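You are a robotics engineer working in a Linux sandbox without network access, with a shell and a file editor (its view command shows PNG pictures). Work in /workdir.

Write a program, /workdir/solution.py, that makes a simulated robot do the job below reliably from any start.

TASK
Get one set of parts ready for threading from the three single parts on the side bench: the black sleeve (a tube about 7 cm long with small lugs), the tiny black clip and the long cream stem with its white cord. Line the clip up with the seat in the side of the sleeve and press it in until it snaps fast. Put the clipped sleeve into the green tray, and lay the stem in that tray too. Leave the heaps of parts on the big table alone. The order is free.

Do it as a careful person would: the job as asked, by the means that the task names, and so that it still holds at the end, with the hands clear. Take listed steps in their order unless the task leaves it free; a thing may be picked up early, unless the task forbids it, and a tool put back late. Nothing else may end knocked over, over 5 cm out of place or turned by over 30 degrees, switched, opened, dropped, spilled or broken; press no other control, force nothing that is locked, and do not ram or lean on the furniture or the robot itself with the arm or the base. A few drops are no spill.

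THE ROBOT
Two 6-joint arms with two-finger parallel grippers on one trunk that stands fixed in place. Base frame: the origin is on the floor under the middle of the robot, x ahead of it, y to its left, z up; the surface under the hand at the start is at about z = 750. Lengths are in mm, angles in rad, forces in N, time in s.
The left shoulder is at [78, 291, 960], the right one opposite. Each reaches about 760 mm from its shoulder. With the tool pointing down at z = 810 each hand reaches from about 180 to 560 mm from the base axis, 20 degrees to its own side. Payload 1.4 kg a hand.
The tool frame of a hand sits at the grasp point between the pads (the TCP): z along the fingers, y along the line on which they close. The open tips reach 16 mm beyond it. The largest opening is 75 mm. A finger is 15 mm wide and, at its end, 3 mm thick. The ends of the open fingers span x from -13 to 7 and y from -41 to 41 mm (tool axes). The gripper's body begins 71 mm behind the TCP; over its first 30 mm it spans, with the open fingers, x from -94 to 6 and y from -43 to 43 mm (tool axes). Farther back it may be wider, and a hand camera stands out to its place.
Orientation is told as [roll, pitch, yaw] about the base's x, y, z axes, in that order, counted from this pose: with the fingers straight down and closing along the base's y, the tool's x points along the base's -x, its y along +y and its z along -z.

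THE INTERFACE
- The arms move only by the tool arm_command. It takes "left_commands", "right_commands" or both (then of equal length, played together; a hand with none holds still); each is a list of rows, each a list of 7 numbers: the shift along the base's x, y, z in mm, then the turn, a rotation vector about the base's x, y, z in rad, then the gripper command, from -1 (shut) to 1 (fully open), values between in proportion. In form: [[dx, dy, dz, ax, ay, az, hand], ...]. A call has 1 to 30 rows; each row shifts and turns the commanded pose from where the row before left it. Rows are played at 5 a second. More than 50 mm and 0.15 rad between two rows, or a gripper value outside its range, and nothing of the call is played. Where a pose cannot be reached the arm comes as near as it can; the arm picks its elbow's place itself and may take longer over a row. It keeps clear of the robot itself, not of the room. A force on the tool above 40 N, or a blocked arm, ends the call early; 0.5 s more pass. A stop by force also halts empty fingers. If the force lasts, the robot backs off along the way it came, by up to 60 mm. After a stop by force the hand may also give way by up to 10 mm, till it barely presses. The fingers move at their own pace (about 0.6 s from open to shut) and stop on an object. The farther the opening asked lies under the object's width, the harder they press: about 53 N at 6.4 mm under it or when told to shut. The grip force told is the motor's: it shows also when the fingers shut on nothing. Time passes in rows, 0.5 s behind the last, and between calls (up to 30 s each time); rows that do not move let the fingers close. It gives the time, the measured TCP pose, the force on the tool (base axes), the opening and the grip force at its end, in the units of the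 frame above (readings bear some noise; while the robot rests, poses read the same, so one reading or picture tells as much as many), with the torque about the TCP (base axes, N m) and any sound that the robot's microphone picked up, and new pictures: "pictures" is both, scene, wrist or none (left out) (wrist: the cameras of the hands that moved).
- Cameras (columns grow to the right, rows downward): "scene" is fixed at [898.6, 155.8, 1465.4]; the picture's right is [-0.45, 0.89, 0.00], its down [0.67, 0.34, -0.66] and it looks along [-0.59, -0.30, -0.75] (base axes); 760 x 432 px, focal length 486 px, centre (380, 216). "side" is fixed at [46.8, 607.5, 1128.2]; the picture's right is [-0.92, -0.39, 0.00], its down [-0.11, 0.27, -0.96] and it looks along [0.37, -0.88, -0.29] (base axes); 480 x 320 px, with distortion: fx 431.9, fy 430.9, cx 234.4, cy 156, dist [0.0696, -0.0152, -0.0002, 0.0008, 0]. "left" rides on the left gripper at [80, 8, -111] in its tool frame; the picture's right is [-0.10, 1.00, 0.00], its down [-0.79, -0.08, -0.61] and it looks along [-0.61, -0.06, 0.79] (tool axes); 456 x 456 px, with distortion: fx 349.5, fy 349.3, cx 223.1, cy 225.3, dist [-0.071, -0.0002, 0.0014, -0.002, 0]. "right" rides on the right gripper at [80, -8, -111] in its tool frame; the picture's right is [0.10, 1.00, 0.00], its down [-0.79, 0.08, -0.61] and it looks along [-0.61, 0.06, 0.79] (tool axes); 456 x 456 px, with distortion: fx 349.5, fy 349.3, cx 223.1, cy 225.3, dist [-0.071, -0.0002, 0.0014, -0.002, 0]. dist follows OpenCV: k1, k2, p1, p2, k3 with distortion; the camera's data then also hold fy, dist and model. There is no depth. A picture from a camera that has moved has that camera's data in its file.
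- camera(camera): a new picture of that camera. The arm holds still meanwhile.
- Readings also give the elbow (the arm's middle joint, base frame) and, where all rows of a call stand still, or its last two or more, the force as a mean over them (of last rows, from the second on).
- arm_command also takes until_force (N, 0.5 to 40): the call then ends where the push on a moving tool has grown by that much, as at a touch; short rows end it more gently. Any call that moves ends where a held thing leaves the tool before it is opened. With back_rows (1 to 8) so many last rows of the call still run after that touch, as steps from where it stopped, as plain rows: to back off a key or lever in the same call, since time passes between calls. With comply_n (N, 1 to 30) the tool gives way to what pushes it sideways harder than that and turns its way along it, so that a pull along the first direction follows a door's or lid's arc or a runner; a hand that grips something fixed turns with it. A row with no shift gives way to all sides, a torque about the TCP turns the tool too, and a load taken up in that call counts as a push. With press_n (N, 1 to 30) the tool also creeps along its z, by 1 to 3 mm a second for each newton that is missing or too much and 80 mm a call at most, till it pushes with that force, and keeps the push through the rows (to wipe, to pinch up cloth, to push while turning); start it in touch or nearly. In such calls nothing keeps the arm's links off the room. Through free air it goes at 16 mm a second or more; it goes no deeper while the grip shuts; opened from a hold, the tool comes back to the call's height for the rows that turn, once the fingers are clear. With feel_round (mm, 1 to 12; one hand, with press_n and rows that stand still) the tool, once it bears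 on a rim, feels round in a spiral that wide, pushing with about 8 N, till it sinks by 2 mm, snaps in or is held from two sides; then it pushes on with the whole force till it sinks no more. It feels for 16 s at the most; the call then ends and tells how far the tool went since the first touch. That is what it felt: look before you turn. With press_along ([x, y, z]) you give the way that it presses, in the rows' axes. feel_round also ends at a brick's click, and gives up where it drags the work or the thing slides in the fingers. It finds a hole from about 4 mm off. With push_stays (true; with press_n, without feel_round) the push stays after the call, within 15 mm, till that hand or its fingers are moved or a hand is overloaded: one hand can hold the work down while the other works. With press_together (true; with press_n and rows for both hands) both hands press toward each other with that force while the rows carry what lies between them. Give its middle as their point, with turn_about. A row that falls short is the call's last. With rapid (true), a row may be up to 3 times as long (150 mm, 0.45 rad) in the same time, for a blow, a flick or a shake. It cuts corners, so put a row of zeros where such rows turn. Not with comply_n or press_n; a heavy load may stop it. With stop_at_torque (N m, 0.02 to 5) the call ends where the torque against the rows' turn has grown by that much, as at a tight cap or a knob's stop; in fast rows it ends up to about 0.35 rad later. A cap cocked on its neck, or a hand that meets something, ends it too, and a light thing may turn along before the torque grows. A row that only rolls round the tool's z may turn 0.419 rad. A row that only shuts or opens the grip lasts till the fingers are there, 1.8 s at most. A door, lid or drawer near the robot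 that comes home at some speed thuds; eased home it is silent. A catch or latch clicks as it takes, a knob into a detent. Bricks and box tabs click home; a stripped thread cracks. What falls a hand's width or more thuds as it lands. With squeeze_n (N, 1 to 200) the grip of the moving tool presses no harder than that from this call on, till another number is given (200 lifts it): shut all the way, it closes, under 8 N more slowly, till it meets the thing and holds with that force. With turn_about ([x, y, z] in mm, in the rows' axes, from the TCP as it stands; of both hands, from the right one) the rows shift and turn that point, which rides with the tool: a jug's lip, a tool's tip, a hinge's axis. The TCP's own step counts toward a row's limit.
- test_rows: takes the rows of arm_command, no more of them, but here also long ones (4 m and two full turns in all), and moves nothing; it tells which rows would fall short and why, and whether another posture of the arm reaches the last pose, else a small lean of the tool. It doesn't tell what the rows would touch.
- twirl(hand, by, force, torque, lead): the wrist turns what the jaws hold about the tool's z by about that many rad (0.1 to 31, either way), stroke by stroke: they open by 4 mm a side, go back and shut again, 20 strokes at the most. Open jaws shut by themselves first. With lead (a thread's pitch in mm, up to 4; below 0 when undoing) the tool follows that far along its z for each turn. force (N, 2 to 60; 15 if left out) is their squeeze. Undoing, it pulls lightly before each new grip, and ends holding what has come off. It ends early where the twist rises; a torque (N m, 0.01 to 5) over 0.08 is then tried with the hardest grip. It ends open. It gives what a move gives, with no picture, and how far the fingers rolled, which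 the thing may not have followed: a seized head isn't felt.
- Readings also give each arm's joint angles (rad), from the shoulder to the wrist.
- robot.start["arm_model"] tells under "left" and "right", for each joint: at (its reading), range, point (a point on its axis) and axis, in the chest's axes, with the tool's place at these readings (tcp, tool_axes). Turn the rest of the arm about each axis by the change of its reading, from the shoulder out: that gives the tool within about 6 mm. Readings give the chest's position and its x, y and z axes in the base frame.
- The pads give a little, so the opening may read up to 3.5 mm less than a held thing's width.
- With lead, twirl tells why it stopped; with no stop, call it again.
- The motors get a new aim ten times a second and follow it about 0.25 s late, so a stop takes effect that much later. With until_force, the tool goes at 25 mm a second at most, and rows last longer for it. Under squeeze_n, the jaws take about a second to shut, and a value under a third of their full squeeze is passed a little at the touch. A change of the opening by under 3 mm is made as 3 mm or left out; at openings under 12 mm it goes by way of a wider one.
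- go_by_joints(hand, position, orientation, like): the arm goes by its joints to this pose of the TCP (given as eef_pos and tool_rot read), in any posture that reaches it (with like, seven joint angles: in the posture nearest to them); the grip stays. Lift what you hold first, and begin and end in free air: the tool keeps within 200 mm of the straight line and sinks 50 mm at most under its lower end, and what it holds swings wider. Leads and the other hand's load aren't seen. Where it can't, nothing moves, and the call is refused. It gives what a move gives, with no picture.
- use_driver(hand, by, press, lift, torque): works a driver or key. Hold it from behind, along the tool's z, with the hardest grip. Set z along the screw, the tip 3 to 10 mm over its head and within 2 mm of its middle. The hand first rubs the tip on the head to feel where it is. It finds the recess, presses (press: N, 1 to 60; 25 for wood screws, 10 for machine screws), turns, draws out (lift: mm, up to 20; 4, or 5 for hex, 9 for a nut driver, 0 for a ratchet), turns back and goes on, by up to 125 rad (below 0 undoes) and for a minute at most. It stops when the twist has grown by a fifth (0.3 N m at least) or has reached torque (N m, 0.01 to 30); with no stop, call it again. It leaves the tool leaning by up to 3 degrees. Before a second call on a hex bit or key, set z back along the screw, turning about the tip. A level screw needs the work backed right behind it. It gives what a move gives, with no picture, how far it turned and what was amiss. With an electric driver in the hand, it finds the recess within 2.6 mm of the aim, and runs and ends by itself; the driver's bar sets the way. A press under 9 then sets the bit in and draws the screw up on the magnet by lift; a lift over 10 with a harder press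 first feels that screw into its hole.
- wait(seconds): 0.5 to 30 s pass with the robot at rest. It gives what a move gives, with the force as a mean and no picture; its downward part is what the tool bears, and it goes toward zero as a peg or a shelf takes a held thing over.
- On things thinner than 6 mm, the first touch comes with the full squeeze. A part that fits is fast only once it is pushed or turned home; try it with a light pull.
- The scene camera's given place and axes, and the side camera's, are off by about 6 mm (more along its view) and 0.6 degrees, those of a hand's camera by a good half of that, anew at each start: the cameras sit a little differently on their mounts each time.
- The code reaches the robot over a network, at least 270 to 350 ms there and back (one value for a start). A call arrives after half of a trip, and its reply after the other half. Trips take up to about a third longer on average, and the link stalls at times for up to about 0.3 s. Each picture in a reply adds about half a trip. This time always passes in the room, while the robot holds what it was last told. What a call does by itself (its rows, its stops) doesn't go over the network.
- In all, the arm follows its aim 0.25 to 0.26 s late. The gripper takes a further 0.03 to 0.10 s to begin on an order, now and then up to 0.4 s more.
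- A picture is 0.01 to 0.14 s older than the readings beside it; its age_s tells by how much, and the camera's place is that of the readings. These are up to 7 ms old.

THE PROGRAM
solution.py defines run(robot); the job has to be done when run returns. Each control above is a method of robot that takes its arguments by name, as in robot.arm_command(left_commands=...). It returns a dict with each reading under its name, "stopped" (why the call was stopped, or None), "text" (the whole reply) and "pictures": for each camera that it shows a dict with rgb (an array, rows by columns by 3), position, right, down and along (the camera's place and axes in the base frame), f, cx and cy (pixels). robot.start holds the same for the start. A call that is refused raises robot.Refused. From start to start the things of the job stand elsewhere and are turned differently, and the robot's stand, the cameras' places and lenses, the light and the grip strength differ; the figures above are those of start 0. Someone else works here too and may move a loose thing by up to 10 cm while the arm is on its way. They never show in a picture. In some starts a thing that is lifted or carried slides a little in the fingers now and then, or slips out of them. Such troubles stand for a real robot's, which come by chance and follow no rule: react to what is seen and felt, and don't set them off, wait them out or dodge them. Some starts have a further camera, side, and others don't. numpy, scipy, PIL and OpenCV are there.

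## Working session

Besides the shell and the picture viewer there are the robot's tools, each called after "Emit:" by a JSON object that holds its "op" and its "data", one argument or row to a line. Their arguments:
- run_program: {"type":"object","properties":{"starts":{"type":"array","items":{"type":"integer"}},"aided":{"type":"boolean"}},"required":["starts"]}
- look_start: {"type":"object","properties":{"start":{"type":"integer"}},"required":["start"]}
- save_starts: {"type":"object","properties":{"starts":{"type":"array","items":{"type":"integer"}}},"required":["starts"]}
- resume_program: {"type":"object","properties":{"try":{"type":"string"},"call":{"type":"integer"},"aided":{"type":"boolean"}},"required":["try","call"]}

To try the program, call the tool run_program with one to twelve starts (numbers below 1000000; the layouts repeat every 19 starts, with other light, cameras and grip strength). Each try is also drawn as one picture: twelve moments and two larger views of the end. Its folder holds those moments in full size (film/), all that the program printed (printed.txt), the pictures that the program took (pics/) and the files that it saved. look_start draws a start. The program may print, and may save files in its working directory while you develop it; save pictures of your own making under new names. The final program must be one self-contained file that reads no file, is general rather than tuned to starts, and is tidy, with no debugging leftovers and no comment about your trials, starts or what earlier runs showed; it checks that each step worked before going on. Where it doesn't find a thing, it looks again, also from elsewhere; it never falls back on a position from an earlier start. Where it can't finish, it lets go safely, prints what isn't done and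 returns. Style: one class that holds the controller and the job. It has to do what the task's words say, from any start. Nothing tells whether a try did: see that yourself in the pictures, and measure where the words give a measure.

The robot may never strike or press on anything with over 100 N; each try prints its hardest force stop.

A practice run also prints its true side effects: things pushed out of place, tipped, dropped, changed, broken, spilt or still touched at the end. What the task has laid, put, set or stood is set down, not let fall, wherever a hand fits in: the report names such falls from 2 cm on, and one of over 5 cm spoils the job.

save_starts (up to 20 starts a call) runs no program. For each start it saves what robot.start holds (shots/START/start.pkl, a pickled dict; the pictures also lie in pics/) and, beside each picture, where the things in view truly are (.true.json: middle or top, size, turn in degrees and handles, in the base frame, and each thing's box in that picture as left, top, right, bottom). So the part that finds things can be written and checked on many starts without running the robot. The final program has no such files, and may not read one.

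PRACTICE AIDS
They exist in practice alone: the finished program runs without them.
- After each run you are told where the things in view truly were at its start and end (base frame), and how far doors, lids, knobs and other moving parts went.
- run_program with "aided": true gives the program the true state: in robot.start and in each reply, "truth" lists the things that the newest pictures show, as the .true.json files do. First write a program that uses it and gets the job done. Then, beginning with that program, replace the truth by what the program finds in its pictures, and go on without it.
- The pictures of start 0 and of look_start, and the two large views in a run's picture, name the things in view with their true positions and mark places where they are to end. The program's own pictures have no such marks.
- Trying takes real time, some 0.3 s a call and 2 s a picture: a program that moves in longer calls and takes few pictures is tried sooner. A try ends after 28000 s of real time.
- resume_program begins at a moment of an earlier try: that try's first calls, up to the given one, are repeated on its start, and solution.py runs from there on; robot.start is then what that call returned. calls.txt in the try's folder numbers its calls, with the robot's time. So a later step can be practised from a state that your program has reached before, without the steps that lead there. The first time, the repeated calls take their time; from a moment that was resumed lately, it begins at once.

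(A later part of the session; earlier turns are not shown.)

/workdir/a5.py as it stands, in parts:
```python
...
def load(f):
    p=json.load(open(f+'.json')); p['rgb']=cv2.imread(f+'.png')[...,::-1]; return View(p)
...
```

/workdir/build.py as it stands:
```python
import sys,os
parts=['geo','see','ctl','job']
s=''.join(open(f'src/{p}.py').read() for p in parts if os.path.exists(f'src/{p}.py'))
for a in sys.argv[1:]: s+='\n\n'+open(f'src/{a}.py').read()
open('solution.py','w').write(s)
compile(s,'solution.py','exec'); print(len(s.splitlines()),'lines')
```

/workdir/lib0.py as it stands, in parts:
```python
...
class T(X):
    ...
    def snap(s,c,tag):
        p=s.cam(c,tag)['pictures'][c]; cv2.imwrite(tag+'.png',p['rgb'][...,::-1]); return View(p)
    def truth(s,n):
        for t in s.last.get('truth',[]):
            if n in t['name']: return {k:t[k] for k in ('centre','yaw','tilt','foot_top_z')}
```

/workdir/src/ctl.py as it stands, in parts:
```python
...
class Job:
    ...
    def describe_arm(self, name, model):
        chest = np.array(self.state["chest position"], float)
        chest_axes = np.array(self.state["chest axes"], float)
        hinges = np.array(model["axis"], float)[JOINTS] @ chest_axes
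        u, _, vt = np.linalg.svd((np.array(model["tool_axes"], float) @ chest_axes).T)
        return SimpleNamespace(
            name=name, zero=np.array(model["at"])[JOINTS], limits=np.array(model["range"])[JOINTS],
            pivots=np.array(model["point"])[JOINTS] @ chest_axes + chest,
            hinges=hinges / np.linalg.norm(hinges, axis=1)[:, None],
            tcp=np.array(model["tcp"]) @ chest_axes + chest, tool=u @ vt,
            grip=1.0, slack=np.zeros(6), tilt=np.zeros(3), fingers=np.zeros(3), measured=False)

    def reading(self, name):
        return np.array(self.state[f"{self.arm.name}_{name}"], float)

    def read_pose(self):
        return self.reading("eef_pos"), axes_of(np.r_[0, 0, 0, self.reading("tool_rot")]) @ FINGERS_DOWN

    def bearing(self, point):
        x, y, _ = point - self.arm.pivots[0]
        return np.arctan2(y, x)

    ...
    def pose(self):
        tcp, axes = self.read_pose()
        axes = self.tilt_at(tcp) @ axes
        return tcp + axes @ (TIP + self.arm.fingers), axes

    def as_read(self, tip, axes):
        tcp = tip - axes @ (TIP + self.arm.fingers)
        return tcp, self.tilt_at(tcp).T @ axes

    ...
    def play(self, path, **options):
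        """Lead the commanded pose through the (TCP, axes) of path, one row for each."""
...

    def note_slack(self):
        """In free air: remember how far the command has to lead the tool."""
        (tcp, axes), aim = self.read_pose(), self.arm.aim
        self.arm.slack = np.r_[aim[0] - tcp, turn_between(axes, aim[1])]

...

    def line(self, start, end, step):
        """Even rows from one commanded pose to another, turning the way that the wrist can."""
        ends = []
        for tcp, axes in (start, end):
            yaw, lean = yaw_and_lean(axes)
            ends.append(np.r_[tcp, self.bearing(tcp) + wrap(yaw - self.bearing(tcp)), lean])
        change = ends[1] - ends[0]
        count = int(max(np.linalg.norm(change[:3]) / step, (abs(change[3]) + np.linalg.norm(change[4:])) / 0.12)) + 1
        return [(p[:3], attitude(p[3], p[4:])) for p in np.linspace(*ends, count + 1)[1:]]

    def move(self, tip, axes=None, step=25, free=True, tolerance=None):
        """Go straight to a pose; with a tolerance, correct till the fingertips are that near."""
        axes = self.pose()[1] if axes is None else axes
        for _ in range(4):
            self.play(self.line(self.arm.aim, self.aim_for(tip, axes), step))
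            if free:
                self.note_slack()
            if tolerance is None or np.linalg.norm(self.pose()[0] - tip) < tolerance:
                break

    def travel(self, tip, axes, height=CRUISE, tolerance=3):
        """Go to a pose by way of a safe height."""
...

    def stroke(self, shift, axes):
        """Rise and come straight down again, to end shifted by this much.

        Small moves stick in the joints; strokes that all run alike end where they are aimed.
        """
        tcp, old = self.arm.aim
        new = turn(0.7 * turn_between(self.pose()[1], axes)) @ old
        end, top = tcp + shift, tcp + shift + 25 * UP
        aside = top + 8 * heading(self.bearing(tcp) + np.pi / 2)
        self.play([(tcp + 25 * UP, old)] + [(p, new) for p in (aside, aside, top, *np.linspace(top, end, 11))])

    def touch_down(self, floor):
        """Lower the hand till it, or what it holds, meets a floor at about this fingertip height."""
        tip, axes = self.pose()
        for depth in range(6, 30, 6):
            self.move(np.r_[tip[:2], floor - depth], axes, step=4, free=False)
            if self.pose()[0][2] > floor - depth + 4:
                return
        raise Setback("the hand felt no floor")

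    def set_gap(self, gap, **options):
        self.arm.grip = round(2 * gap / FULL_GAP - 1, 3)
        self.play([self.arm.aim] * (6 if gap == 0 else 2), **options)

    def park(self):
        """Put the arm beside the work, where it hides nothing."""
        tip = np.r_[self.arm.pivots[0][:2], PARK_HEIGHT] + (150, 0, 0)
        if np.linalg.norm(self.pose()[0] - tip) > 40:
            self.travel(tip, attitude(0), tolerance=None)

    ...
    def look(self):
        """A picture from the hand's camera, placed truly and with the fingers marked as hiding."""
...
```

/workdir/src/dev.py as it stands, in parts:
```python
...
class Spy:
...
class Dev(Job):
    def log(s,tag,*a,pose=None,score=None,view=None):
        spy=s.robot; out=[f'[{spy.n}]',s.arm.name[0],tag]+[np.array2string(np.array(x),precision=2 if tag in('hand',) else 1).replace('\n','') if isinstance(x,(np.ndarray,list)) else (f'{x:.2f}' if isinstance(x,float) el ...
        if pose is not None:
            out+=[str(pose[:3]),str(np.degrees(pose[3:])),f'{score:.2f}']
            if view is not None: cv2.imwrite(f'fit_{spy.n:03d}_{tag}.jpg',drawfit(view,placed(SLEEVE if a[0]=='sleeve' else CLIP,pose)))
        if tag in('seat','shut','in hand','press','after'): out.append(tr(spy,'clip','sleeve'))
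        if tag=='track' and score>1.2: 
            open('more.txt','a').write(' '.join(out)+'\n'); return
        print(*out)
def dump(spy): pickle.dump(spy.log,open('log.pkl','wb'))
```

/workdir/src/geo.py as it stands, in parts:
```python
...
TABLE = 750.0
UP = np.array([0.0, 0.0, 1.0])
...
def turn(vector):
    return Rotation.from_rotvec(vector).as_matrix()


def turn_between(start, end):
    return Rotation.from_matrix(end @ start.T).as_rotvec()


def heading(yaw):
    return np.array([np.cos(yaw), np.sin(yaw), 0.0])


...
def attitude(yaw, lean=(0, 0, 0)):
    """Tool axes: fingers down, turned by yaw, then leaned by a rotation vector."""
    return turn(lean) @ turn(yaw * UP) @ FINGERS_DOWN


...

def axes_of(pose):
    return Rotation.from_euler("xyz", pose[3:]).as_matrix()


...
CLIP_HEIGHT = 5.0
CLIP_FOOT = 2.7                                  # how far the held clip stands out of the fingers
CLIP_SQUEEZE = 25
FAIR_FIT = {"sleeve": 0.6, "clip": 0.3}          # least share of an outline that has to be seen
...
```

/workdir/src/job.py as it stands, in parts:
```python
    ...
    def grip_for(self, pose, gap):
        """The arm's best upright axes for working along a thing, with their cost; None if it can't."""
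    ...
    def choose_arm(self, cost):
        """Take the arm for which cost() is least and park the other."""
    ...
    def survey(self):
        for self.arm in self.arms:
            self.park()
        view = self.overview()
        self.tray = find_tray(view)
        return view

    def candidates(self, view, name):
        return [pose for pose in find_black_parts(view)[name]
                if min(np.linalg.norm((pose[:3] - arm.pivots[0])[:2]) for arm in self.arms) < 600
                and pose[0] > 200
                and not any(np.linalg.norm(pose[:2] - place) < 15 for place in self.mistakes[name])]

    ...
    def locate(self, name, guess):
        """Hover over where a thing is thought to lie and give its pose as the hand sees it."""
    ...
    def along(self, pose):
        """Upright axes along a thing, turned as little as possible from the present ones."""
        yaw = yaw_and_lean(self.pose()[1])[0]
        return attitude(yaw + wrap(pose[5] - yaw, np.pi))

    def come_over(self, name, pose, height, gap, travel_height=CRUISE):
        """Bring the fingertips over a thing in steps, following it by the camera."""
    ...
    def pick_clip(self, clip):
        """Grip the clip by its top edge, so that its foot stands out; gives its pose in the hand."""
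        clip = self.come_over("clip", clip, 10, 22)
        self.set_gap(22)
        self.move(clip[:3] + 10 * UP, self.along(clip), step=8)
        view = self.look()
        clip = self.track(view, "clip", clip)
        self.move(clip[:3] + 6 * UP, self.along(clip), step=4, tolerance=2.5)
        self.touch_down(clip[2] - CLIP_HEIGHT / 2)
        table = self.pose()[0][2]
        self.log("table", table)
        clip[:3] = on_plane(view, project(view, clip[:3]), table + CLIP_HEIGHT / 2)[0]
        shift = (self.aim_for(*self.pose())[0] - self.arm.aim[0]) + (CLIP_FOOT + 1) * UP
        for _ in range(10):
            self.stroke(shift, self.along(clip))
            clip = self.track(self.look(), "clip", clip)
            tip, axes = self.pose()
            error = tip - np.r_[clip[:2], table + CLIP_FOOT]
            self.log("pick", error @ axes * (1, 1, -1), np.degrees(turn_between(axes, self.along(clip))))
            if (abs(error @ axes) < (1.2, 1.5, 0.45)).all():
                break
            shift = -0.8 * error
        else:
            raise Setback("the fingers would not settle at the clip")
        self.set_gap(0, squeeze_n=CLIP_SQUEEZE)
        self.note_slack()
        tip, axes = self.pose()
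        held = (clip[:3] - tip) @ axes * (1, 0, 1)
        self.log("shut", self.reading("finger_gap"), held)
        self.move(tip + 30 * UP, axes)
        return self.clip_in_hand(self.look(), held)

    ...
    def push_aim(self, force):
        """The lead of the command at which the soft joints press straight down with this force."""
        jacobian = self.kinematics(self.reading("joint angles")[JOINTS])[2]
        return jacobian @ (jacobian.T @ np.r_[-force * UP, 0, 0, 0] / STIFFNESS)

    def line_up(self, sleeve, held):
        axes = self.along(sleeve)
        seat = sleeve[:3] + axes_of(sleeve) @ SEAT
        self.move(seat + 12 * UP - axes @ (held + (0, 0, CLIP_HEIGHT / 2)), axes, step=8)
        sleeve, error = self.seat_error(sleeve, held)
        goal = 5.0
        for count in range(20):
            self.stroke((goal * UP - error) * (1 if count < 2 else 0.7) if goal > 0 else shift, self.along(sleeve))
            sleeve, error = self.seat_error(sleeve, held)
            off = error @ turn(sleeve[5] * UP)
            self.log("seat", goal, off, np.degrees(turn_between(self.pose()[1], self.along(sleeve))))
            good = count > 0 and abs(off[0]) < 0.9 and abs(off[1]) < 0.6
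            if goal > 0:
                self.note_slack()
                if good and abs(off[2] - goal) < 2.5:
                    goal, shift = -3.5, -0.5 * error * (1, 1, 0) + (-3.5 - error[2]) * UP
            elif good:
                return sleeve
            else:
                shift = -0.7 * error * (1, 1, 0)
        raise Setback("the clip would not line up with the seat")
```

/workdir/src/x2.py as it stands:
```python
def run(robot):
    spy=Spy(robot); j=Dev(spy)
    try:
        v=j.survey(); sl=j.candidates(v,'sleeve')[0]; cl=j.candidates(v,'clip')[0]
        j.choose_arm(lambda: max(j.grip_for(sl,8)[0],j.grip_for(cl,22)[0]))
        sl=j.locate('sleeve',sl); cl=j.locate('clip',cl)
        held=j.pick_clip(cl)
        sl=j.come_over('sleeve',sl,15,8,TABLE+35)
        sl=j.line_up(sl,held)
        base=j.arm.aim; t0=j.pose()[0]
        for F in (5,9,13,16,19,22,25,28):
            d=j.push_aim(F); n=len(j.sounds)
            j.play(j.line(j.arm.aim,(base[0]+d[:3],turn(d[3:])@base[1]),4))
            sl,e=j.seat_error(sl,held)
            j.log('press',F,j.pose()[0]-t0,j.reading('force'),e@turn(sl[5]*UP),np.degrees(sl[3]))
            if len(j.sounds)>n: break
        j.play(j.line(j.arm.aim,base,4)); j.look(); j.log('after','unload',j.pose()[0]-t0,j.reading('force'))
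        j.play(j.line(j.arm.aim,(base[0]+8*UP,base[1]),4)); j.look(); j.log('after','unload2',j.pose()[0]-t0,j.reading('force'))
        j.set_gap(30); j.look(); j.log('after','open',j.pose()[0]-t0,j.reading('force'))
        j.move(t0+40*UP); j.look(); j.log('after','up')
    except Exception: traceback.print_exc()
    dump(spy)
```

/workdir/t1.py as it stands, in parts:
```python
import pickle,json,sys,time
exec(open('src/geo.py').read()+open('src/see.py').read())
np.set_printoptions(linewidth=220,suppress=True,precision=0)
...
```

```bash
cd /workdir && head -14 runs/028_start0/printed.txt; cat > t7.py <<'E'
import pickle,sys,numpy as np
np.set_printoptions(linewidth=200,suppress=True,precision=1)
L=pickle.load(open(f'runs/{sys.argv[1]}/log.pkl','rb'))
for i in range(int(sys.argv[2])-1,int(sys.argv[3])):
    k,kw,o=L[i]
    if k=='camera': continue
    h='left' if 'left_commands' in kw else 'right'; r=np.array(kw[h+'_commands'])
    print(i+1,len(r),r[:,:3].sum(0),r[-1,6],o[h+'_eef_pos'],np.degrees(o[h+'_tool_rot']),o[h+'_force'],o[h+'_finger_gap'],o[h+'_finger_force'])
E
python3 t7.py 028_start0 19 40;python3 t7.py 028_start5 18 31
```

```text
[11] l hand [[ 0.56 -0.88  7.31] [-0.35  0.28  5.33] [-0.34  0.59  5.19]] [-0.02 -0.04  5.94] [-1.97 -0.1  -4.9 ] 0.92
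[13] l recognise sleeve [300.4 -34.  763.3] [  0.4   0.  321. ] 1.48
[17] l recognise clip [337.1  69.7 752.5] [  0.   0. 176.] 2.69
[31] l table 755.00
[33] l pick [-5.5  0.2  5.1] [0.2 0.4 0.2]
[35] l pick [-0.2  1.   0.1] [-0.1 -0.3 -3. ]
[36] l shut 6.3 [ 0.1 -0.  -1.2] clip:[330  71 753] y178 t0 sleeve:[294 -32 758] y-39 t0
[38] l in hand [-1.3 -0.  -1.2] 0.64 6.3 clip:[325  74 775] y178 t2 sleeve:[294 -32 758] y-39 t0
[45] l seat 5.00 [ 0.3 -0.1  6.6] [ 0.2  0.2 -0. ] clip:[296 -33 774] y141 t0 sleeve:[294 -32 758] y-39 t0
[47] l seat 5.00 [-0.5  1.2  4. ] [-0.   0.1 -0.1] clip:[296 -32 772] y141 t0 sleeve:[294 -32 758] y-39 t0
[49] l seat 5.00 [ 0.9 -0.8  8. ] [0.2 0.2 0.1] clip:[296 -34 775] y141 t0 sleeve:[294 -32 758] y-39 t0
[51] l seat 5.00 [ 0.4 -0.1  3.4] [-0.1 -0.  -0.1] clip:[296 -33 771] y141 t0 sleeve:[294 -32 758] y-39 t0
[53] l seat -3.50 [ 0.1 -0.9  0.6] [ 0.   0.  -0.2] clip:[295 -33 768] y141 t0 sleeve:[294 -32 758] y-39 t0
[55] l seat -3.50 [ 4.6 -0.2  1.7] [ 0.  0. -0.] clip:[296 -32 768] y141 t0 sleeve:[291 -28 758] y-39 t0
19 2 [  0.4   0.4 -53.1] 1.0 [344.9, 67.3, 805.5] [ -0.5  -0.9 -10.1] [0.4, -1.1, 0.9] 75.0 0.1
20 1 [-0.3  2.  -9.9] 1.0 [342.2, 71.6, 791.8] [ 0.3  0.8 -9.7] [-2.0, 0.3, 2.1] 75.0 0.1
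21 1 [ 2.4 -2.3  3.8] 1.0 [343.9, 70.2, 791.7] [ 0.1  0.3 -9.7] [-1.0, 0.2, -0.9] 75.0 0.0
22 1 [ 0.7 -0.9  3.9] 1.0 [344.9, 70.0, 793.2] [ 0.1  0.3 -9.7] [-1.2, 0.1, -0.9] 75.0 0.1
24 2 [0. 0. 0.] -0.413 [345.1, 70.1, 793.3] [ 0.1  0.3 -9.9] [-2.1, 0.6, -1.0] 22.2 0.0
25 3 [-10.7   1.8 -19.6] -0.413 [337.7, 71.2, 776.1] [-0.2 -0.4 -6.7] [-3.7, 3.9, -0.1] 22.2 0.2
27 2 [-3.8 -0.4 -6.5] -0.413 [336.7, 68.8, 774.9] [-0.2 -0.6 -7.2] [-2.5, 2.1, 0.7] 22.2 0.1
28 2 [-2.8  2.  -5.3] -0.413 [334.7, 69.4, 771.9] [-0.1 -0.3 -7.5] [0.0, 0.7, 2.4] 22.2 0.0
29 1 [-0.8  1.4 -2.3] -0.413 [332.6, 71.8, 766.9] [ 0.2  0.3 -7.7] [-2.5, 1.5, 1.2] 22.2 0.1
30 1 [ 1.3 -1.   2.7] -0.413 [332.7, 71.3, 767.2] [ 0.1  0.1 -7.7] [2.0, -1.3, -0.9] 22.2 0.1
31 4 [  0.    0.  -12.1] -0.413 [333.3, 71.9, 766.1] [ 0.1  0.  -7.7] [-0.8, 0.3, 5.8] 22.2 0.2
32 15 [ 0.6  0.6 14.7] -0.413 [335.2, 70.7, 773.9] [-0.1 -0.3 -7.8] [0.2, 0.3, 1.5] 22.2 0.1
34 15 [-4.4  0.  -4.1] -0.413 [330.2, 71.7, 768.9] [ 0.1  0.3 -7.8] [-1.7, 3.4, 2.6] 22.2 0.1
36 6 [0. 0. 0.] -1.0 [330.1, 70.8, 767.4] [ 0.   0.2 -7.7] [-0.1, 0.0, 1.5] 6.3 45.6
37 2 [ 0.  0. 30.] -1.0 [324.4, 75.1, 789.4] [ 0.7  1.5 -7.7] [0.8, 0.7, -2.9] 6.3 45.7
39 6 [ -18.2 -113.7   22. ] -1.0 [310.1, -42.1, 820.1] [  0.   -1.4 -44.4] [-1.4, 1.9, -0.2] 6.3 46.1
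40 1 [-3.9  3.5 -8.7] -1.0 [307.5, -38.7, 812.9] [  0.1   0.1 -45.2] [2.7, -4.2, 1.4] 6.3 46.0
18 1 [-2.3  2.2 -7.9] 1.0 [292.3, 69.2, 794.0] [ 0.2  0.3 -6.2] [-0.3, 1.5, 1.8] 75.1 0.0
20 2 [0. 0. 0.] -0.413 [292.3, 69.4, 794.0] [ 0.2  0.3 -6.2] [-1.7, 0.9, 1.7] 21.6 0.1
21 3 [ -9.9   0.3 -20.9] -0.413 [284.8, 70.7, 773.3] [ 0.  0. -3.] [0.5, 0.7, 2.7] 21.6 0.2
23 2 [-3.3 -2.5 -4.2] -0.413 [282.0, 68.0, 769.3] [-0.1 -0.1 -4.3] [0.5, 0.4, 1.5] 21.6 0.1
24 4 [  0.    0.  -14.7] -0.413 [281.4, 67.9, 766.4] [-0.1 -0.1 -4.3] [-0.3, 1.8, 10.6] 21.8 0.3
25 15 [-0.6 -0.1 15.5] -0.413 [279.6, 68.5, 770.0] [ 0.1  0.2 -5.3] [0.3, 0.6, 2.2] 21.6 0.1
27 15 [-1.1  0.7 -0.7] -0.413 [279.4, 69.1, 769.1] [ 0.1  0.2 -3.3] [0.4, 0.4, 1.0] 21.6 0.0
29 6 [0. 0. 0.] -1.0 [278.8, 69.6, 768.0] [ 0.2  0.2 -3.3] [-0.3, -0.1, 0.3] 6.5 24.4
30 2 [ 0.  0. 30.] -1.0 [274.7, 74.2, 790.3] [ 0.9  1.2 -3.2] [-2.1, 2.0, -1.1] 6.5 24.6
```

```bash
cd /workdir
cat > src/x3.py <<'E'
def run(robot):
    spy=Spy(robot); j=Dev(spy)
    for j.arm in j.arms: j.park()
    for j.arm in j.arms:
        c=np.array([300.,0,800]); b=j.bearing(c); j.travel(c,attitude(b+0.3)); B=turn(b*UP)
        P,A=j.arm.aim; t=B[:,1]; r=B[:,0]
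        top=P+25*UP
        def prof(k):
            pre=[top,top+8*t,top+8*t,top,top]
            if k==0: return pre+list(np.linspace(top,P,11)[1:])
            if k==1: return pre+list(np.linspace(top,P,4)[1:])
            if k==2: return pre+[P]
            if k==3: return [top,top]+list(np.linspace(top,P,4)[1:])
            if k==4: return [top+15*UP+10*t,top+15*UP+10*t,top+15*UP]+list(np.linspace(top+15*UP,P,5)[1:])
            if k==5: return pre+[P+h*UP for h in (17,11,7,4,2,1,0.5,0)]
        for k in range(6):
            R=[]
            for i in range(7):
                j.play([(p,A) for p in prof(k)]); e=[(j.read_pose()[0]-P)@B]
                for w in range(2):
                    j.play([(P,A)]*3); e.append((j.read_pose()[0]-P)@B)
                R.append(e)
            R=np.array(R)[1:]
            np.set_printoptions(precision=2)
            print(j.arm.name[0],k,'mean',*R.mean(0),'sd',R[:,0].std(0),R[:,2].std(0),'creep sd',(R[:,2]-R[:,1]).std(0))
        j.park()
E
python3 build.py dev x3
```

```text
847 lines
```

Emit:
{"op": "run_program", "data": {
  "starts": [0,5],
  "aided": true
}}

```text
start 0: the program ran to its end; ended at 504 s after 266 calls; force stops 0; side effects: none; picture: runs/029_start0/film.png
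truly, at the start (base frame, mm): spare black sleeve middle [294.0, -32.0, 758.0], turned -39.0 degrees; green tray middle [575.0, -173.0, 776.0], turned 2.0 degrees; spare stem middle [439.0, -74.0, 754.0], turned 10.0 degrees; loose clip middle [330.0, 70.0, 752.0], turned 180.0 degrees; stem's tied cord middle [339.0, -191.0, 752.0]
truly, at the end (base frame, mm): spare black sleeve middle [294.0, -32.0, 758.0], turned -39.0 degrees; green tray middle [575.0, -173.0, 776.0], turned 2.0 degrees; spare stem middle [439.0, -74.0, 754.0], turned 10.0 degrees; stem's tied cord middle [339.0, -191.0, 752.0]; loose clip middle [330.0, 70.0, 752.0], turned 180.0 degrees
l 0 mean [ 2.28 -0.03  5.58] [ 2.17 -0.12  5.28] [ 2.11 -0.11  5.2 ] sd [0.65 0.37 0.55] [0.74 0.42 0.75] creep sd [0.05 0.05 0.04]
l 1 mean [2.14 0.68 5.98] [2.   0.68 5.78] [1.87 0.55 5.6 ] sd [0.54 0.34 0.57] [0.6  0.37 0.61] creep sd [0.11 0.15 0.19]
l 2 mean [4.93 1.2  7.13] [4.61 1.22 6.97] [4.48 1.17 6.8 ] sd [0.77 0.76 0.92] [0.87 0.87 0.87] creep sd [0.05 0.03 0.07]
l 3 mean [2.7  0.25 5.8 ] [2.58 0.32 5.8 ] [2.49 0.33 5.7 ] sd [1.15 1.   0.44] [1.14 0.9  0.42] creep sd [0.05 0.04 0.  ]
l 4 mean [1.69 1.31 5.67] [1.62 1.25 5.65] [1.52 1.26 5.58] sd [0.65 0.67 0.67] [0.61 0.73 0.7 ] creep sd [0.03 0.05 0.05]
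l 5 mean [1.95 0.7  5.4 ] [1.85 0.68 5.33] [1.79 0.68 5.25] sd [0.8  0.39 0.74] [0.78 0.45 0.73] creep sd [0.05 0.05 0.04]
r 0 mean [2.31 2.13 5.82] [2.12 2.08 5.67] [2.03 2.05 5.57] sd [0.46 0.52 0.82] [0.32 0.47 0.7 ] creep sd [0.03 0.05 0.  ]
r 1 mean [2.78 2.1  5.65] [2.64 2.07 5.57] [2.54 2.01 5.48] sd [0.99 0.35 0.43] [1.07 0.36 0.46] creep sd [0.03 0.04 0.04]
r 2 mean [4.11 3.18 8.52] [3.91 3.11 8.42] [3.84 3.07 8.22] sd [1.05 0.75 0.82] [1.08 0.73 0.85] creep sd [0.01 0.05 0.22]
r 3 mean [3.09 0.59 6.37] [2.96 0.64 6.32] [2.85 0.6  6.1 ] sd [0.81 0.35 0.95] [0.73 0.42 0.72] creep sd [0.11 0.02 0.26]
r 4 mean [1.69 1.86 5.33] [1.57 1.72 5.23] [1.5  1.67 5.17] sd [0.52 0.5  0.55] [0.57 0.55 0.6 ] creep sd [0.03 0.02 0.05]
r 5 mean [1.69 2.05 5.82] [1.63 2.01 5.77] [1.56 1.95 5.67] sd [0.74 0.23 0.61] [0.71 0.23 0.58] creep sd [0. 0. 0.]

start 5: the program ran to its end; ended at 505 s after 264 calls; force stops 0; side effects: none; picture: runs/029_start5/film.png
truly, at the start (base frame, mm): spare black sleeve middle [394.0, 142.0, 758.0], turned -62.0 degrees; green tray middle [525.0, -173.0, 776.0], turned 2.0 degrees; spare stem middle [389.0, -74.0, 754.0], turned 10.0 degrees; stem's tied cord middle [289.0, -191.0, 752.0]; loose clip middle [280.0, 70.0, 752.0], turned 180.0 degrees
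truly, at the end (base frame, mm): spare black sleeve middle [394.0, 142.0, 758.0], turned -62.0 degrees; green tray middle [525.0, -173.0, 776.0], turned 2.0 degrees; spare stem middle [389.0, -74.0, 754.0], turned 10.0 degrees; stem's tied cord middle [289.0, -191.0, 752.0]; loose clip middle [280.0, 70.0, 752.0], turned 180.0 degrees
l 0 mean [2.31 1.2  6.03] [2.2  1.12 5.87] [2.11 1.11 5.78] sd [0.39 0.31 0.12] [0.36 0.29 0.18] creep sd [0.03 0.06 0.04]
l 1 mean [2.82 1.9  6.2 ] [2.62 1.83 6.12] [2.53 1.77 6.05] sd [0.36 0.24 0.49] [0.26 0.19 0.57] creep sd [0.04 0.03 0.05]
l 2 mean [4.6  0.97 7.37] [4.09 0.89 7.07] [3.97 0.86 6.98] sd [0.62 0.68 0.92] [0.74 0.6  1.23] creep sd [0.04 0.03 0.04]
l 3 mean [2.69 0.8  6.67] [2.49 0.63 6.47] [2.31 0.56 6.3 ] sd [0.63 0.36 0.47] [0.67 0.24 0.29] creep sd [0.09 0.08 0.09]
l 4 mean [2.03 1.45 5.08] [1.92 1.43 5.07] [1.86 1.39 4.98] sd [0.38 0.64 0.49] [0.39 0.58 0.47] creep sd [0.05 0.04 0.04]
l 5 mean [2.32 0.96 5.42] [2.27 1.   5.4 ] [2.24 0.98 5.32] sd [0.45 0.38 0.46] [0.39 0.36 0.4 ] creep sd [0.03 0.05 0.04]
r 0 mean [2.55 0.84 6.05] [2.43 0.83 5.98] [2.34 0.78 5.88] sd [0.35 0.38 0.15] [0.34 0.37 0.13] creep sd [0.02 0.03 0.  ]
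r 1 mean [3.11 1.37 6.18] [2.92 1.33 6.1 ] [2.83 1.26 6.  ] sd [0.52 0.42 0.36] [0.6  0.45 0.36] creep sd [0.03 0.02 0.  ]
r 2 mean [3.62 2.28 6.62] [3.05 2.08 6.12] [2.95 2.04 6.  ] sd [0.73 0.41 0.39] [0.59 0.32 0.72] creep sd [0.03 0.04 0.04]
r 3 mean [2.99 0.34 6.05] [2.75 0.28 5.92] [2.66 0.27 5.83] sd [0.59 0.3  0.5 ] [0.52 0.32 0.43] creep sd [0.03 0.06 0.04]
r 4 mean [2.15 1.63 6.12] [2.   1.5  6.12] [1.94 1.42 6.03] sd [0.53 0.32 0.41] [0.57 0.3  0.4 ] creep sd [0.02 0.03 0.04]
r 5 mean [2.17 1.05 5.65] [1.97 0.98 5.35] [1.93 0.92 5.25] sd [0.41 0.27 0.54] [0.33 0.28 0.49] creep sd [0.06 0.08 0.12]
```

```bash
cd /workdir && python3 - <<'E'
s=open('src/ctl.py').read()
a=s.index("    def note_slack"); b=s.index("    def line(")
s=s[:a]+'''    def lead(self):
        """How far the command is ahead of the tool: a shift and a turn."""
        (tcp, axes), aim = self.read_pose(), self.arm.aim
        return np.r_[aim[0] - tcp, turn_between(axes, aim[1])]

    def aim_for(self, tip, axes, lead):
        return led(self.as_read(tip, axes), lead)

'''+s[b:]
s=s.replace("self.aim_for(tip, axes), step))","self.aim_for(tip, axes, self.arm.lead), step))").replace("                self.note_slack()\n","                self.arm.lead = self.lead()\n")
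s=s.replace("slack=np.zeros(6), ","lead=np.zeros(6), rising=np.zeros(6),\n            ")
a=s.index("    def stroke"); b=s.index("    def touch_down")
s=s[:a]+'''    def hold(self, lead):
        """Bring the command to this lead over the tool, which friction keeps where it is."""
        self.play(self.line(self.arm.aim, led(self.read_pose(), lead), 12))

    def rise(self, height):
        """Lift straight off: all joints are first brought to the verge of moving."""
        tcp, axes = led(self.read_pose(), self.arm.rising)
        self.play(self.line(self.arm.aim, (tcp, axes), 25) + self.line((tcp, axes), (tcp + height * UP, axes), 8))
        self.arm.lead = self.arm.rising = self.lead()

    def stroke(self, shift, axes):
        """Rise and come straight down again, to end shifted by this much and turned to these axes.

        Small moves stick in the joints; strokes that all run alike end where they are aimed.
        """
        end = self.arm.aim[0] + shift
        turned = turn(0.7 * turn_between(self.pose()[1], axes)) @ self.arm.aim[1]
        self.rise(15)
        aside = (end + 25 * UP + 8 * heading(self.bearing(end) + np.pi / 2), turned)
        self.play(self.line(self.arm.aim, aside, 25) + [aside]
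                  + [(end + height * UP, turned) for height in (25, 25, 19, 14, 10, 7, 4.5, 2.5, 1, 0)])

'''+s[b:]
s=s.replace("""floor - depth + 4:
                return
""","""floor - depth + 4:
                return self.hold(self.arm.lead)
""")
open('src/ctl.py','w').write(s)
s=open('src/geo.py').read()
s=s.replace("def axes_of(pose):",'''def led(pose, lead):
    """A (position, axes) pair moved on by a shift and a turn."""
    return pose[0] + lead[:3], turn(lead[3:]) @ pose[1]


def axes_of(pose):''').replace("CLIP_FOOT = 2.7 ","CLIP_FOOT = 3.0 ")
open('src/geo.py','w').write(s)
s=open('src/job.py').read()
s=s.replace("""        shift = (self.aim_for(*self.pose())[0] - self.arm.aim[0]) + (CLIP_FOOT + 1) * UP
""","""        shift = CLIP_FOOT * UP
""").replace("""        self.set_gap(0, squeeze_n=CLIP_SQUEEZE)
        self.note_slack()
""","""        self.hold((self.lead() + self.arm.rising) / 2)
        self.set_gap(0, squeeze_n=CLIP_SQUEEZE)
""").replace("        self.move(tip + 30 * UP, axes)\n","        self.rise(25)\n").replace("                self.note_slack()\n","                self.arm.lead = self.lead()\n")
s=s.replace("""        self.set_gap(22)
""","""        self.set_gap(20)
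""")
open('src/job.py','w').write(s)
s=open('src/x2.py').read()
a=s.index("        j.play(j.line(j.arm.aim,(base[0]+8"); b=s.index("    except")
s=s[:a]+"""        j.hold(j.arm.rising); j.look(); j.log('after','unload2',j.pose()[0]-t0,j.reading('force'))
        j.set_gap(30); j.look(); j.log('after','open',j.pose()[0]-t0,j.reading('force'))
        j.rise(40); j.look(); j.log('after','up')
"""+s[b:]
open('src/x2.py','w').write(s)
E
python3 build.py dev x2
```

```text
859 lines
```

Emit:
{"op": "run_program", "data": {
  "starts": [0,5],
  "aided": true
}}

```text
start 0: the program ran to its end; ended at 59 s after 41 calls; force stops 0; side effects: none; picture: runs/030_start0/film.png
truly, at the start (base frame, mm): spare black sleeve middle [294.0, -32.0, 758.0], turned -39.0 degrees; green tray middle [575.0, -173.0, 776.0], turned 2.0 degrees; spare stem middle [439.0, -74.0, 754.0], turned 10.0 degrees; loose clip middle [330.0, 70.0, 752.0], turned 180.0 degrees; stem's tied cord middle [339.0, -191.0, 752.0]
truly, at the end (base frame, mm): spare black sleeve middle [294.0, -32.0, 758.0], turned -39.0 degrees; green tray middle [575.0, -173.0, 776.0], turned 2.0 degrees; spare stem middle [439.0, -74.0, 754.0], turned 10.0 degrees; loose clip middle [330.0, 70.0, 752.0], turned 180.0 degrees; stem's tied cord middle [339.0, -191.0, 752.0]
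[11] l hand [[ 0.67 -0.08  6.95] [-1.61 -0.6   4.75] [-0.91 -0.32  6.92]] [-0.07 -0.7   6.21] [-1.7  -0.03 -4.63] 0.92
[13] l recognise sleeve [300.5 -34.9 763.3] [  0.3   0.  321.1] 1.54
[17] l recognise clip [337.9  69.6 752.5] [  0.    0.  177.9] 2.48
[28] l table 755.63
[31] l pick [-4.5 -2.2  0.3] [ 0.  -0.1  3.3]
[34] l pick [ 0.1  2.1 -1.9] [-0.1 -0.3  2. ]
[37] l track clip [330.3  69.9 758.1] [  0.    0.  168.5] 1.03
[37] l pick [-0.1 -0.4  0.4] [  0.1  -0.  -11.3]
[39] l shut 0.9 [0.7 0.  3. ] clip:[330  70 752] y180 t0 sleeve:[294 -32 758] y-39 t0
Traceback (most recent call last):
  File "solution.py", line 844, in run
    held=j.pick_clip(cl)
  File "solution.py", line 749, in pick_clip
    return self.clip_in_hand(self.look(), held)
           ~~~~~~~~~~~~~~~~~^^^^^^^^^^^^^^^^^^^
  File "solution.py", line 755, in clip_in_hand
    raise Setback("the clip is not in the fingers")
<run_path>.Setback: the clip is not in the fingers

start 5: the program ran to its end; ended at 135 s after 88 calls; force stops 0; side effects: none; picture: runs/030_start5/film.png
truly, at the start (base frame, mm): spare black sleeve middle [394.0, 142.0, 758.0], turned -62.0 degrees; green tray middle [525.0, -173.0, 776.0], turned 2.0 degrees; spare stem middle [389.0, -74.0, 754.0], turned 10.0 degrees; stem's tied cord middle [289.0, -191.0, 752.0]; loose clip middle [280.0, 70.0, 752.0], turned 180.0 degrees
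truly, at the end (base frame, mm): spare black sleeve middle [394.0, 144.0, 758.0], turned -62.0 degrees; green tray middle [525.0, -173.0, 776.0], turned 2.0 degrees; spare stem middle [389.0, -74.0, 754.0], turned 10.0 degrees; loose clip middle [395.0, 142.0, 767.0], turned 118.0 degrees; stem's tied cord middle [289.0, -191.0, 752.0]
[10] l hand [[-0.   -0.04  2.  ] [ 0.42  0.28  1.38] [-0.53  0.35 -0.05]] [-0.12  0.16  1.11] [ 3.3   0.98 -4.51] 0.90
[12] l recognise sleeve [391.9 143.2 760.5] [ -0.3   0.  296.4] 1.34
[15] l recognise clip [279.7  72.1 752.5] [  0.    0.  176.2] 2.59
[25] l table 755.52
[28] l pick [-3.2 -1.9 -0. ] [ 0.1  0.2 -1.2]
[31] l pick [-0.8 -0.1  0.7] [ 0.1 -0.   2.2]
[34] l pick [ 1.2  2.  -1. ] [-0.   0.  -2.9]
[37] l pick [-1.3  0.2 -0. ] [ 0.1  0.1 -1.8]
[40] l pick [ 1.2 -2.  -0.1] [-0.1 -0.2  2.5]
[43] l pick [-0.6  0.5 -0. ] [0.1 0.  1.1]
[45] l shut 6.3 [0.1 0.  0.7] clip:[280  70 753] y176 t0 sleeve:[394 142 758] y-62 t0
[47] l in hand [0.1 0.1 0.7] 0.42 6.3 clip:[279  70 776] y176 t0 sleeve:[394 142 758] y-62 t0
[56] l seat 5.00 [-3.1  4.6  5.5] [ 0.2  0.1 -0.6] clip:[398 144 774] y118 t1 sleeve:[394 142 758] y-62 t0
[59] l seat 5.00 [ 1.5 -2.2  4. ] [-0.  -0.1 -0. ] clip:[394 138 773] y118 t0 sleeve:[394 142 758] y-62 t0
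[62] l seat 5.00 [-0.1  1.1  5.9] [ 0.1  0.  -0.1] clip:[396 140 774] y118 t0 sleeve:[394 142 758] y-62 t0
[65] l seat 5.00 [ 0.4 -0.7  5.8] [0.1 0.  0.3] clip:[395 139 774] y117 t0 sleeve:[394 142 758] y-62 t0
[68] l seat 5.00 [ 0.5 -0.6  4.9] [-0.1 -0.1  0.1] clip:[395 139 773] y117 t0 sleeve:[394 142 758] y-62 t0
[71] l seat 5.00 [-0.3 -0.1  4.6] [0.  0.1 0.1] clip:[395 140 773] y117 t0 sleeve:[394 142 758] y-62 t0
[74] l seat -3.50 [-0.2 -0.6 -0.8] [-0.1 -0.1  0.5] clip:[397 140 768] y118 t0 sleeve:[396 142 758] y-62 t0
[76] l press 5 [-0.3  0.1 -0.8] [ 1.3 -1.6  9.1] [-0.4 -0.6 -1. ] -0.18 clip:[397 140 768] y118 t0 sleeve:[396 142 758] y-62 t0
[78] l press 9 [-0.4  0.6 -1.3] [-1.   0.2 11.5] [-0.2 -0.4 -1. ] -0.34 clip:[397 140 767] y118 t0 sleeve:[396 142 758] y-62 t0
  [79] heard: snap
[80] l press 13 [-0.7  0.  -2.7] [-1.9  0.5 15.5] [-0.3 -0.4 -2.4] -0.41 clip:[397 141 767] y118 t0 sleeve:[396 142 758] y-62 t0
[82] l after unload [ 0.1  0.6 -1. ] [-0.6  0.   3.3] clip:[397 141 767] y118 t0 sleeve:[396 143 758] y-62 t0
[84] l after unload2 [-1.6  1.5  0.2] [ 0.3  1.4 -1.2] clip:[395 142 767] y118 t1 sleeve:[394 144 759] y-62 t1
[86] l after open [-1.6  1.2  0.2] [ 0.9  0.6 -1.8] clip:[395 142 767] y118 t0 sleeve:[394 144 758] y-62 t0
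[88] l after up clip:[395 142 767] y118 t0 sleeve:[394 144 758] y-62 t0
```

```bash
cd /workdir && python3 t7.py 030_start0 27 40;python3 t7.py 030_start5 38 47; python3 t7.py 030_start5 69 88
```

```text
27 4 [  0.    0.  -15.6] -0.467 [334.2, 70.5, 766.0] [ 0.4  0.6 -8.8] [-3.0, 2.6, 7.2] 20.2 0.1
28 1 [-0.7 -0.3 10.6] -0.467 [332.3, 69.9, 767.0] [ 0.5  0.8 -9. ] [-4.2, 3.1, 1.9] 20.2 0.0
29 3 [ 1.2  0.2 20.2] -0.467 [328.5, 72.9, 775.1] [ 1.1  1.8 -9. ] [0.0, 0.1, -2.8] 20.2 0.1
30 12 [ -1.2  -0.2 -17.2] -0.467 [334.5, 68.6, 770.3] [  0.4   0.6 -10.1] [-0.1, 0.4, 1.2] 20.2 0.1
32 3 [ 7.2 -4.1 27.4] -0.467 [335.7, 68.3, 787.0] [  0.4   0.5 -10. ] [-0.2, 0.0, -2.5] 20.2 0.0
33 12 [-10.7   6.1 -27.6] -0.467 [330.0, 72.0, 768.1] [ 0.5  0.8 -7.8] [-0.8, 0.9, 2.4] 20.2 0.1
35 3 [ 5.  -2.4 23.7] -0.467 [329.2, 72.6, 781.7] [ 0.4  0.6 -7.8] [-2.1, 1.8, -2.2] 20.2 0.0
36 12 [ -4.9   0.7 -22.2] -0.467 [330.1, 69.5, 770.4] [ 0.4  0.5 -6.4] [-0.8, 1.8, 1.4] 20.2 0.1
38 1 [ 2.9 -1.9  5.5] -0.467 [329.3, 69.9, 770.5] [ 0.5  0.7 -6.5] [-1.1, 1.2, 0.6] 20.2 0.0
39 6 [0. 0. 0.] -1.0 [330.7, 68.8, 772.5] [ 0.2  0.4 -6.4] [-0.5, 0.7, -0.2] 0.9 0.1
40 5 [ 3.5 -2.6 32.5] -1.0 [331.3, 68.2, 798.6] [ 0.3  0.5 -6.4] [0.0, 0.6, -1.6] 0.9 0.2
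38 3 [ 4.3 -4.7 25.1] -0.467 [278.8, 67.9, 786.7] [-0.3 -0.5 -5.9] [1.0, 0.6, -2.8] 19.6 0.0
39 12 [ -5.4   4.6 -25.1] -0.467 [276.1, 68.0, 769.9] [ 0.1  0.  -7.3] [-0.8, 1.6, 1.5] 19.6 0.1
41 3 [ 2.7 -4.5 23.3] -0.467 [276.6, 68.0, 784.5] [ 0.2  0.1 -7.3] [2.6, -1.2, -2.5] 19.6 0.1
42 12 [ -1.6   6.  -23.2] -0.467 [277.9, 69.9, 770.0] [-0.1 -0.2 -5.8] [0.2, 0.4, 1.7] 19.6 0.1
44 1 [ 1.4 -2.   4.4] -0.467 [277.4, 69.5, 770.2] [-0.1 -0.2 -5.8] [-0.2, 1.6, -0.1] 19.6 0.1
45 6 [0. 0. 0.] -1.0 [277.4, 69.4, 770.2] [-0.1 -0.2 -5.8] [-0.5, 1.3, 0.0] 6.3 45.1
46 5 [ 1.  -2.6 29.5] -1.0 [276.5, 68.8, 794.5] [-0.1 -0.3 -5.9] [-0.6, 1.1, -3.0] 6.3 45.9
69 3 [ 5.2 -3.7 27.3] -1.0 [396.7, 137.6, 805.9] [  0.2   0.  -65. ] [5.7, -3.1, -3.6] 6.3 45.0
70 12 [ -5.    4.2 -27.2] -1.0 [395.4, 139.1, 790.4] [  0.3  -0.1 -64.9] [-0.3, 0.5, 1.3] 6.3 45.5
72 3 [ 3.7 -2.7 26.7] -1.0 [396.5, 139.1, 806.9] [  0.5  -0.5 -64.9] [2.5, -1.2, -2.1] 6.3 44.8
73 12 [ -3.6   2.6 -34.8] -1.0 [396.6, 138.8, 785.0] [  0.2   0.1 -64.7] [0.9, 0.3, 4.3] 6.3 45.7
75 3 [ -4.3   0.  -10.7] -1.0 [396.3, 138.9, 784.2] [  0.4   0.2 -64.7] [1.3, -1.6, 9.1] 6.3 45.0
77 3 [-3.6 -0.1 -8.6] -1.0 [396.2, 139.4, 783.7] [  0.4   0.1 -64.7] [-1.0, 0.2, 11.5] 6.3 45.4
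79 3 [-3.6  0.  -8.5] -1.0 [395.9, 138.8, 782.3] [  0.4   0.1 -64.7] [-1.9, 0.5, 15.5] 6.3 45.5
81 8 [11.5  0.1 27.8] -1.0 [396.6, 139.3, 784.0] [  0.7   0.4 -64.6] [-0.6, 0.0, 3.3] 6.3 45.3
83 2 [ 3.7 -2.4 11.9] -1.0 [395.0, 140.1, 785.1] [  0.5   0.8 -64.7] [0.3, 1.4, -1.2] 6.3 45.7
85 2 [0. 0. 0.] -0.2 [395.0, 139.9, 785.1] [  0.5   0.7 -64.7] [0.9, 0.6, -1.8] 30.2 0.0
87 7 [-1.6  0.6 41.1] -0.2 [392.8, 139.6, 822.5] [  0.2   1.2 -64.8] [-0.2, 0.2, -1.9] 30.2 0.1
```

```bash
cd /workdir && python3 - <<'E'
s=open('src/ctl.py').read()
s=s.replace("""        turned = turn(0.7 * turn_between(self.pose()[1], axes)) @ self.arm.aim[1]
""","""        askew = turn_between(self.pose()[1], axes)
        turned = turn(askew * (abs(askew) > (0.015, 0.015, 0.03))) @ self.arm.aim[1]
""")
open('src/ctl.py','w').write(s)
s=open('src/geo.py').read()
s=s.replace("CLIP_FOOT = 3.0 ","CLIP_FOOT = 2.4 ").replace("CLIP_SQUEEZE = 25","CLIP_SQUEEZE = 20")
open('src/geo.py','w').write(s)
s=open('src/job.py').read()
s=s.replace("""        shift = CLIP_FOOT * UP
""","""        shift, upright = CLIP_FOOT * UP, self.along(clip)
""").replace("self.stroke(shift, self.along(clip))","self.stroke(shift, upright)").replace("(1.2, 1.5, 0.45)","(1.5, 2, 0.45)").replace("shift = -0.8 * error","shift = -0.7 * error")
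s=s.replace("""        self.hold((self.lead() + self.arm.rising) / 2)
        self.set_gap(0, squeeze_n=CLIP_SQUEEZE)
""","""        self.hold(0.7 * self.lead() + 0.3 * self.arm.rising)
        self.set_gap(0, squeeze_n=7)
        self.log("soft", self.reading("finger_gap"), self.reading("finger_force"), self.pose()[0][2] - table)
        self.set_gap(0, squeeze_n=CLIP_SQUEEZE)
        self.log("firm", self.reading("finger_gap"), self.reading("finger_force"), self.pose()[0][2] - table)
""")
open('src/job.py','w').write(s)
E
cat > src/x4.py <<'E'
def press(j,sl,held,Fs):
    base=j.arm.aim; t0=j.pose()[0]
    for F in Fs:
        d=j.push_aim(F); n=len(j.sounds)
        j.play(j.line(j.arm.aim,led(base,d),4))
        print('   press',F,j.pose()[0]-t0,j.reading('force'))
        if len(j.sounds)>n: break
    j.play(j.line(j.arm.aim,base,6)); j.look(); j.log('after','unload',j.pose()[0]-t0,j.reading('force'))
def run(robot):
    spy=Spy(robot); j=Dev(spy)
    try:
        v=j.survey(); sl=j.candidates(v,'sleeve')[0]; cl=j.candidates(v,'clip')[0]
        j.choose_arm(lambda: max(j.grip_for(sl,8)[0],j.grip_for(cl,22)[0]))
        sl=j.locate('sleeve',sl); cl=j.locate('clip',cl)
        held=j.pick_clip(cl)
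        sl=j.come_over('sleeve',sl,15,8,TABLE+35)
        sl=j.line_up(sl,held)
        j.hold((j.arm.lead+j.arm.rising)/2)
        j.set_gap(25); j.rise(20); j.set_gap(0); j.look(); j.log('after','open')
        held=np.array([0,0,2.5])
        sl=j.line_up(sl,held)
        press(j,sl,held,(6,10,13,16,19,22,25))
        j.rise(30); j.look(); j.log('after','up')
    except Exception: traceback.print_exc()
    dump(spy)
E
sed -i "s/out.append(tr(spy,'clip','sleeve'))/out.append(rel(spy))/" src/dev.py
cat >> src/dev.py <<'E'
def rel(spy):
    c,s=spy.truth.get('clip'),spy.truth.get('sleeve')
    if not c or not s: return ''
    d=(np.array(c['centre'])-s['centre'])@turn(np.radians(s['yaw'])*UP)
    return f"| true {d} dy{(c['yaw']-s['yaw']+90)%360-90:.0f} t{c['tilt']},{s['tilt']} S{s['centre'][0]:.0f},{s['centre'][1]:.0f}"
E
python3 build.py dev x4
```

```text
871 lines
```

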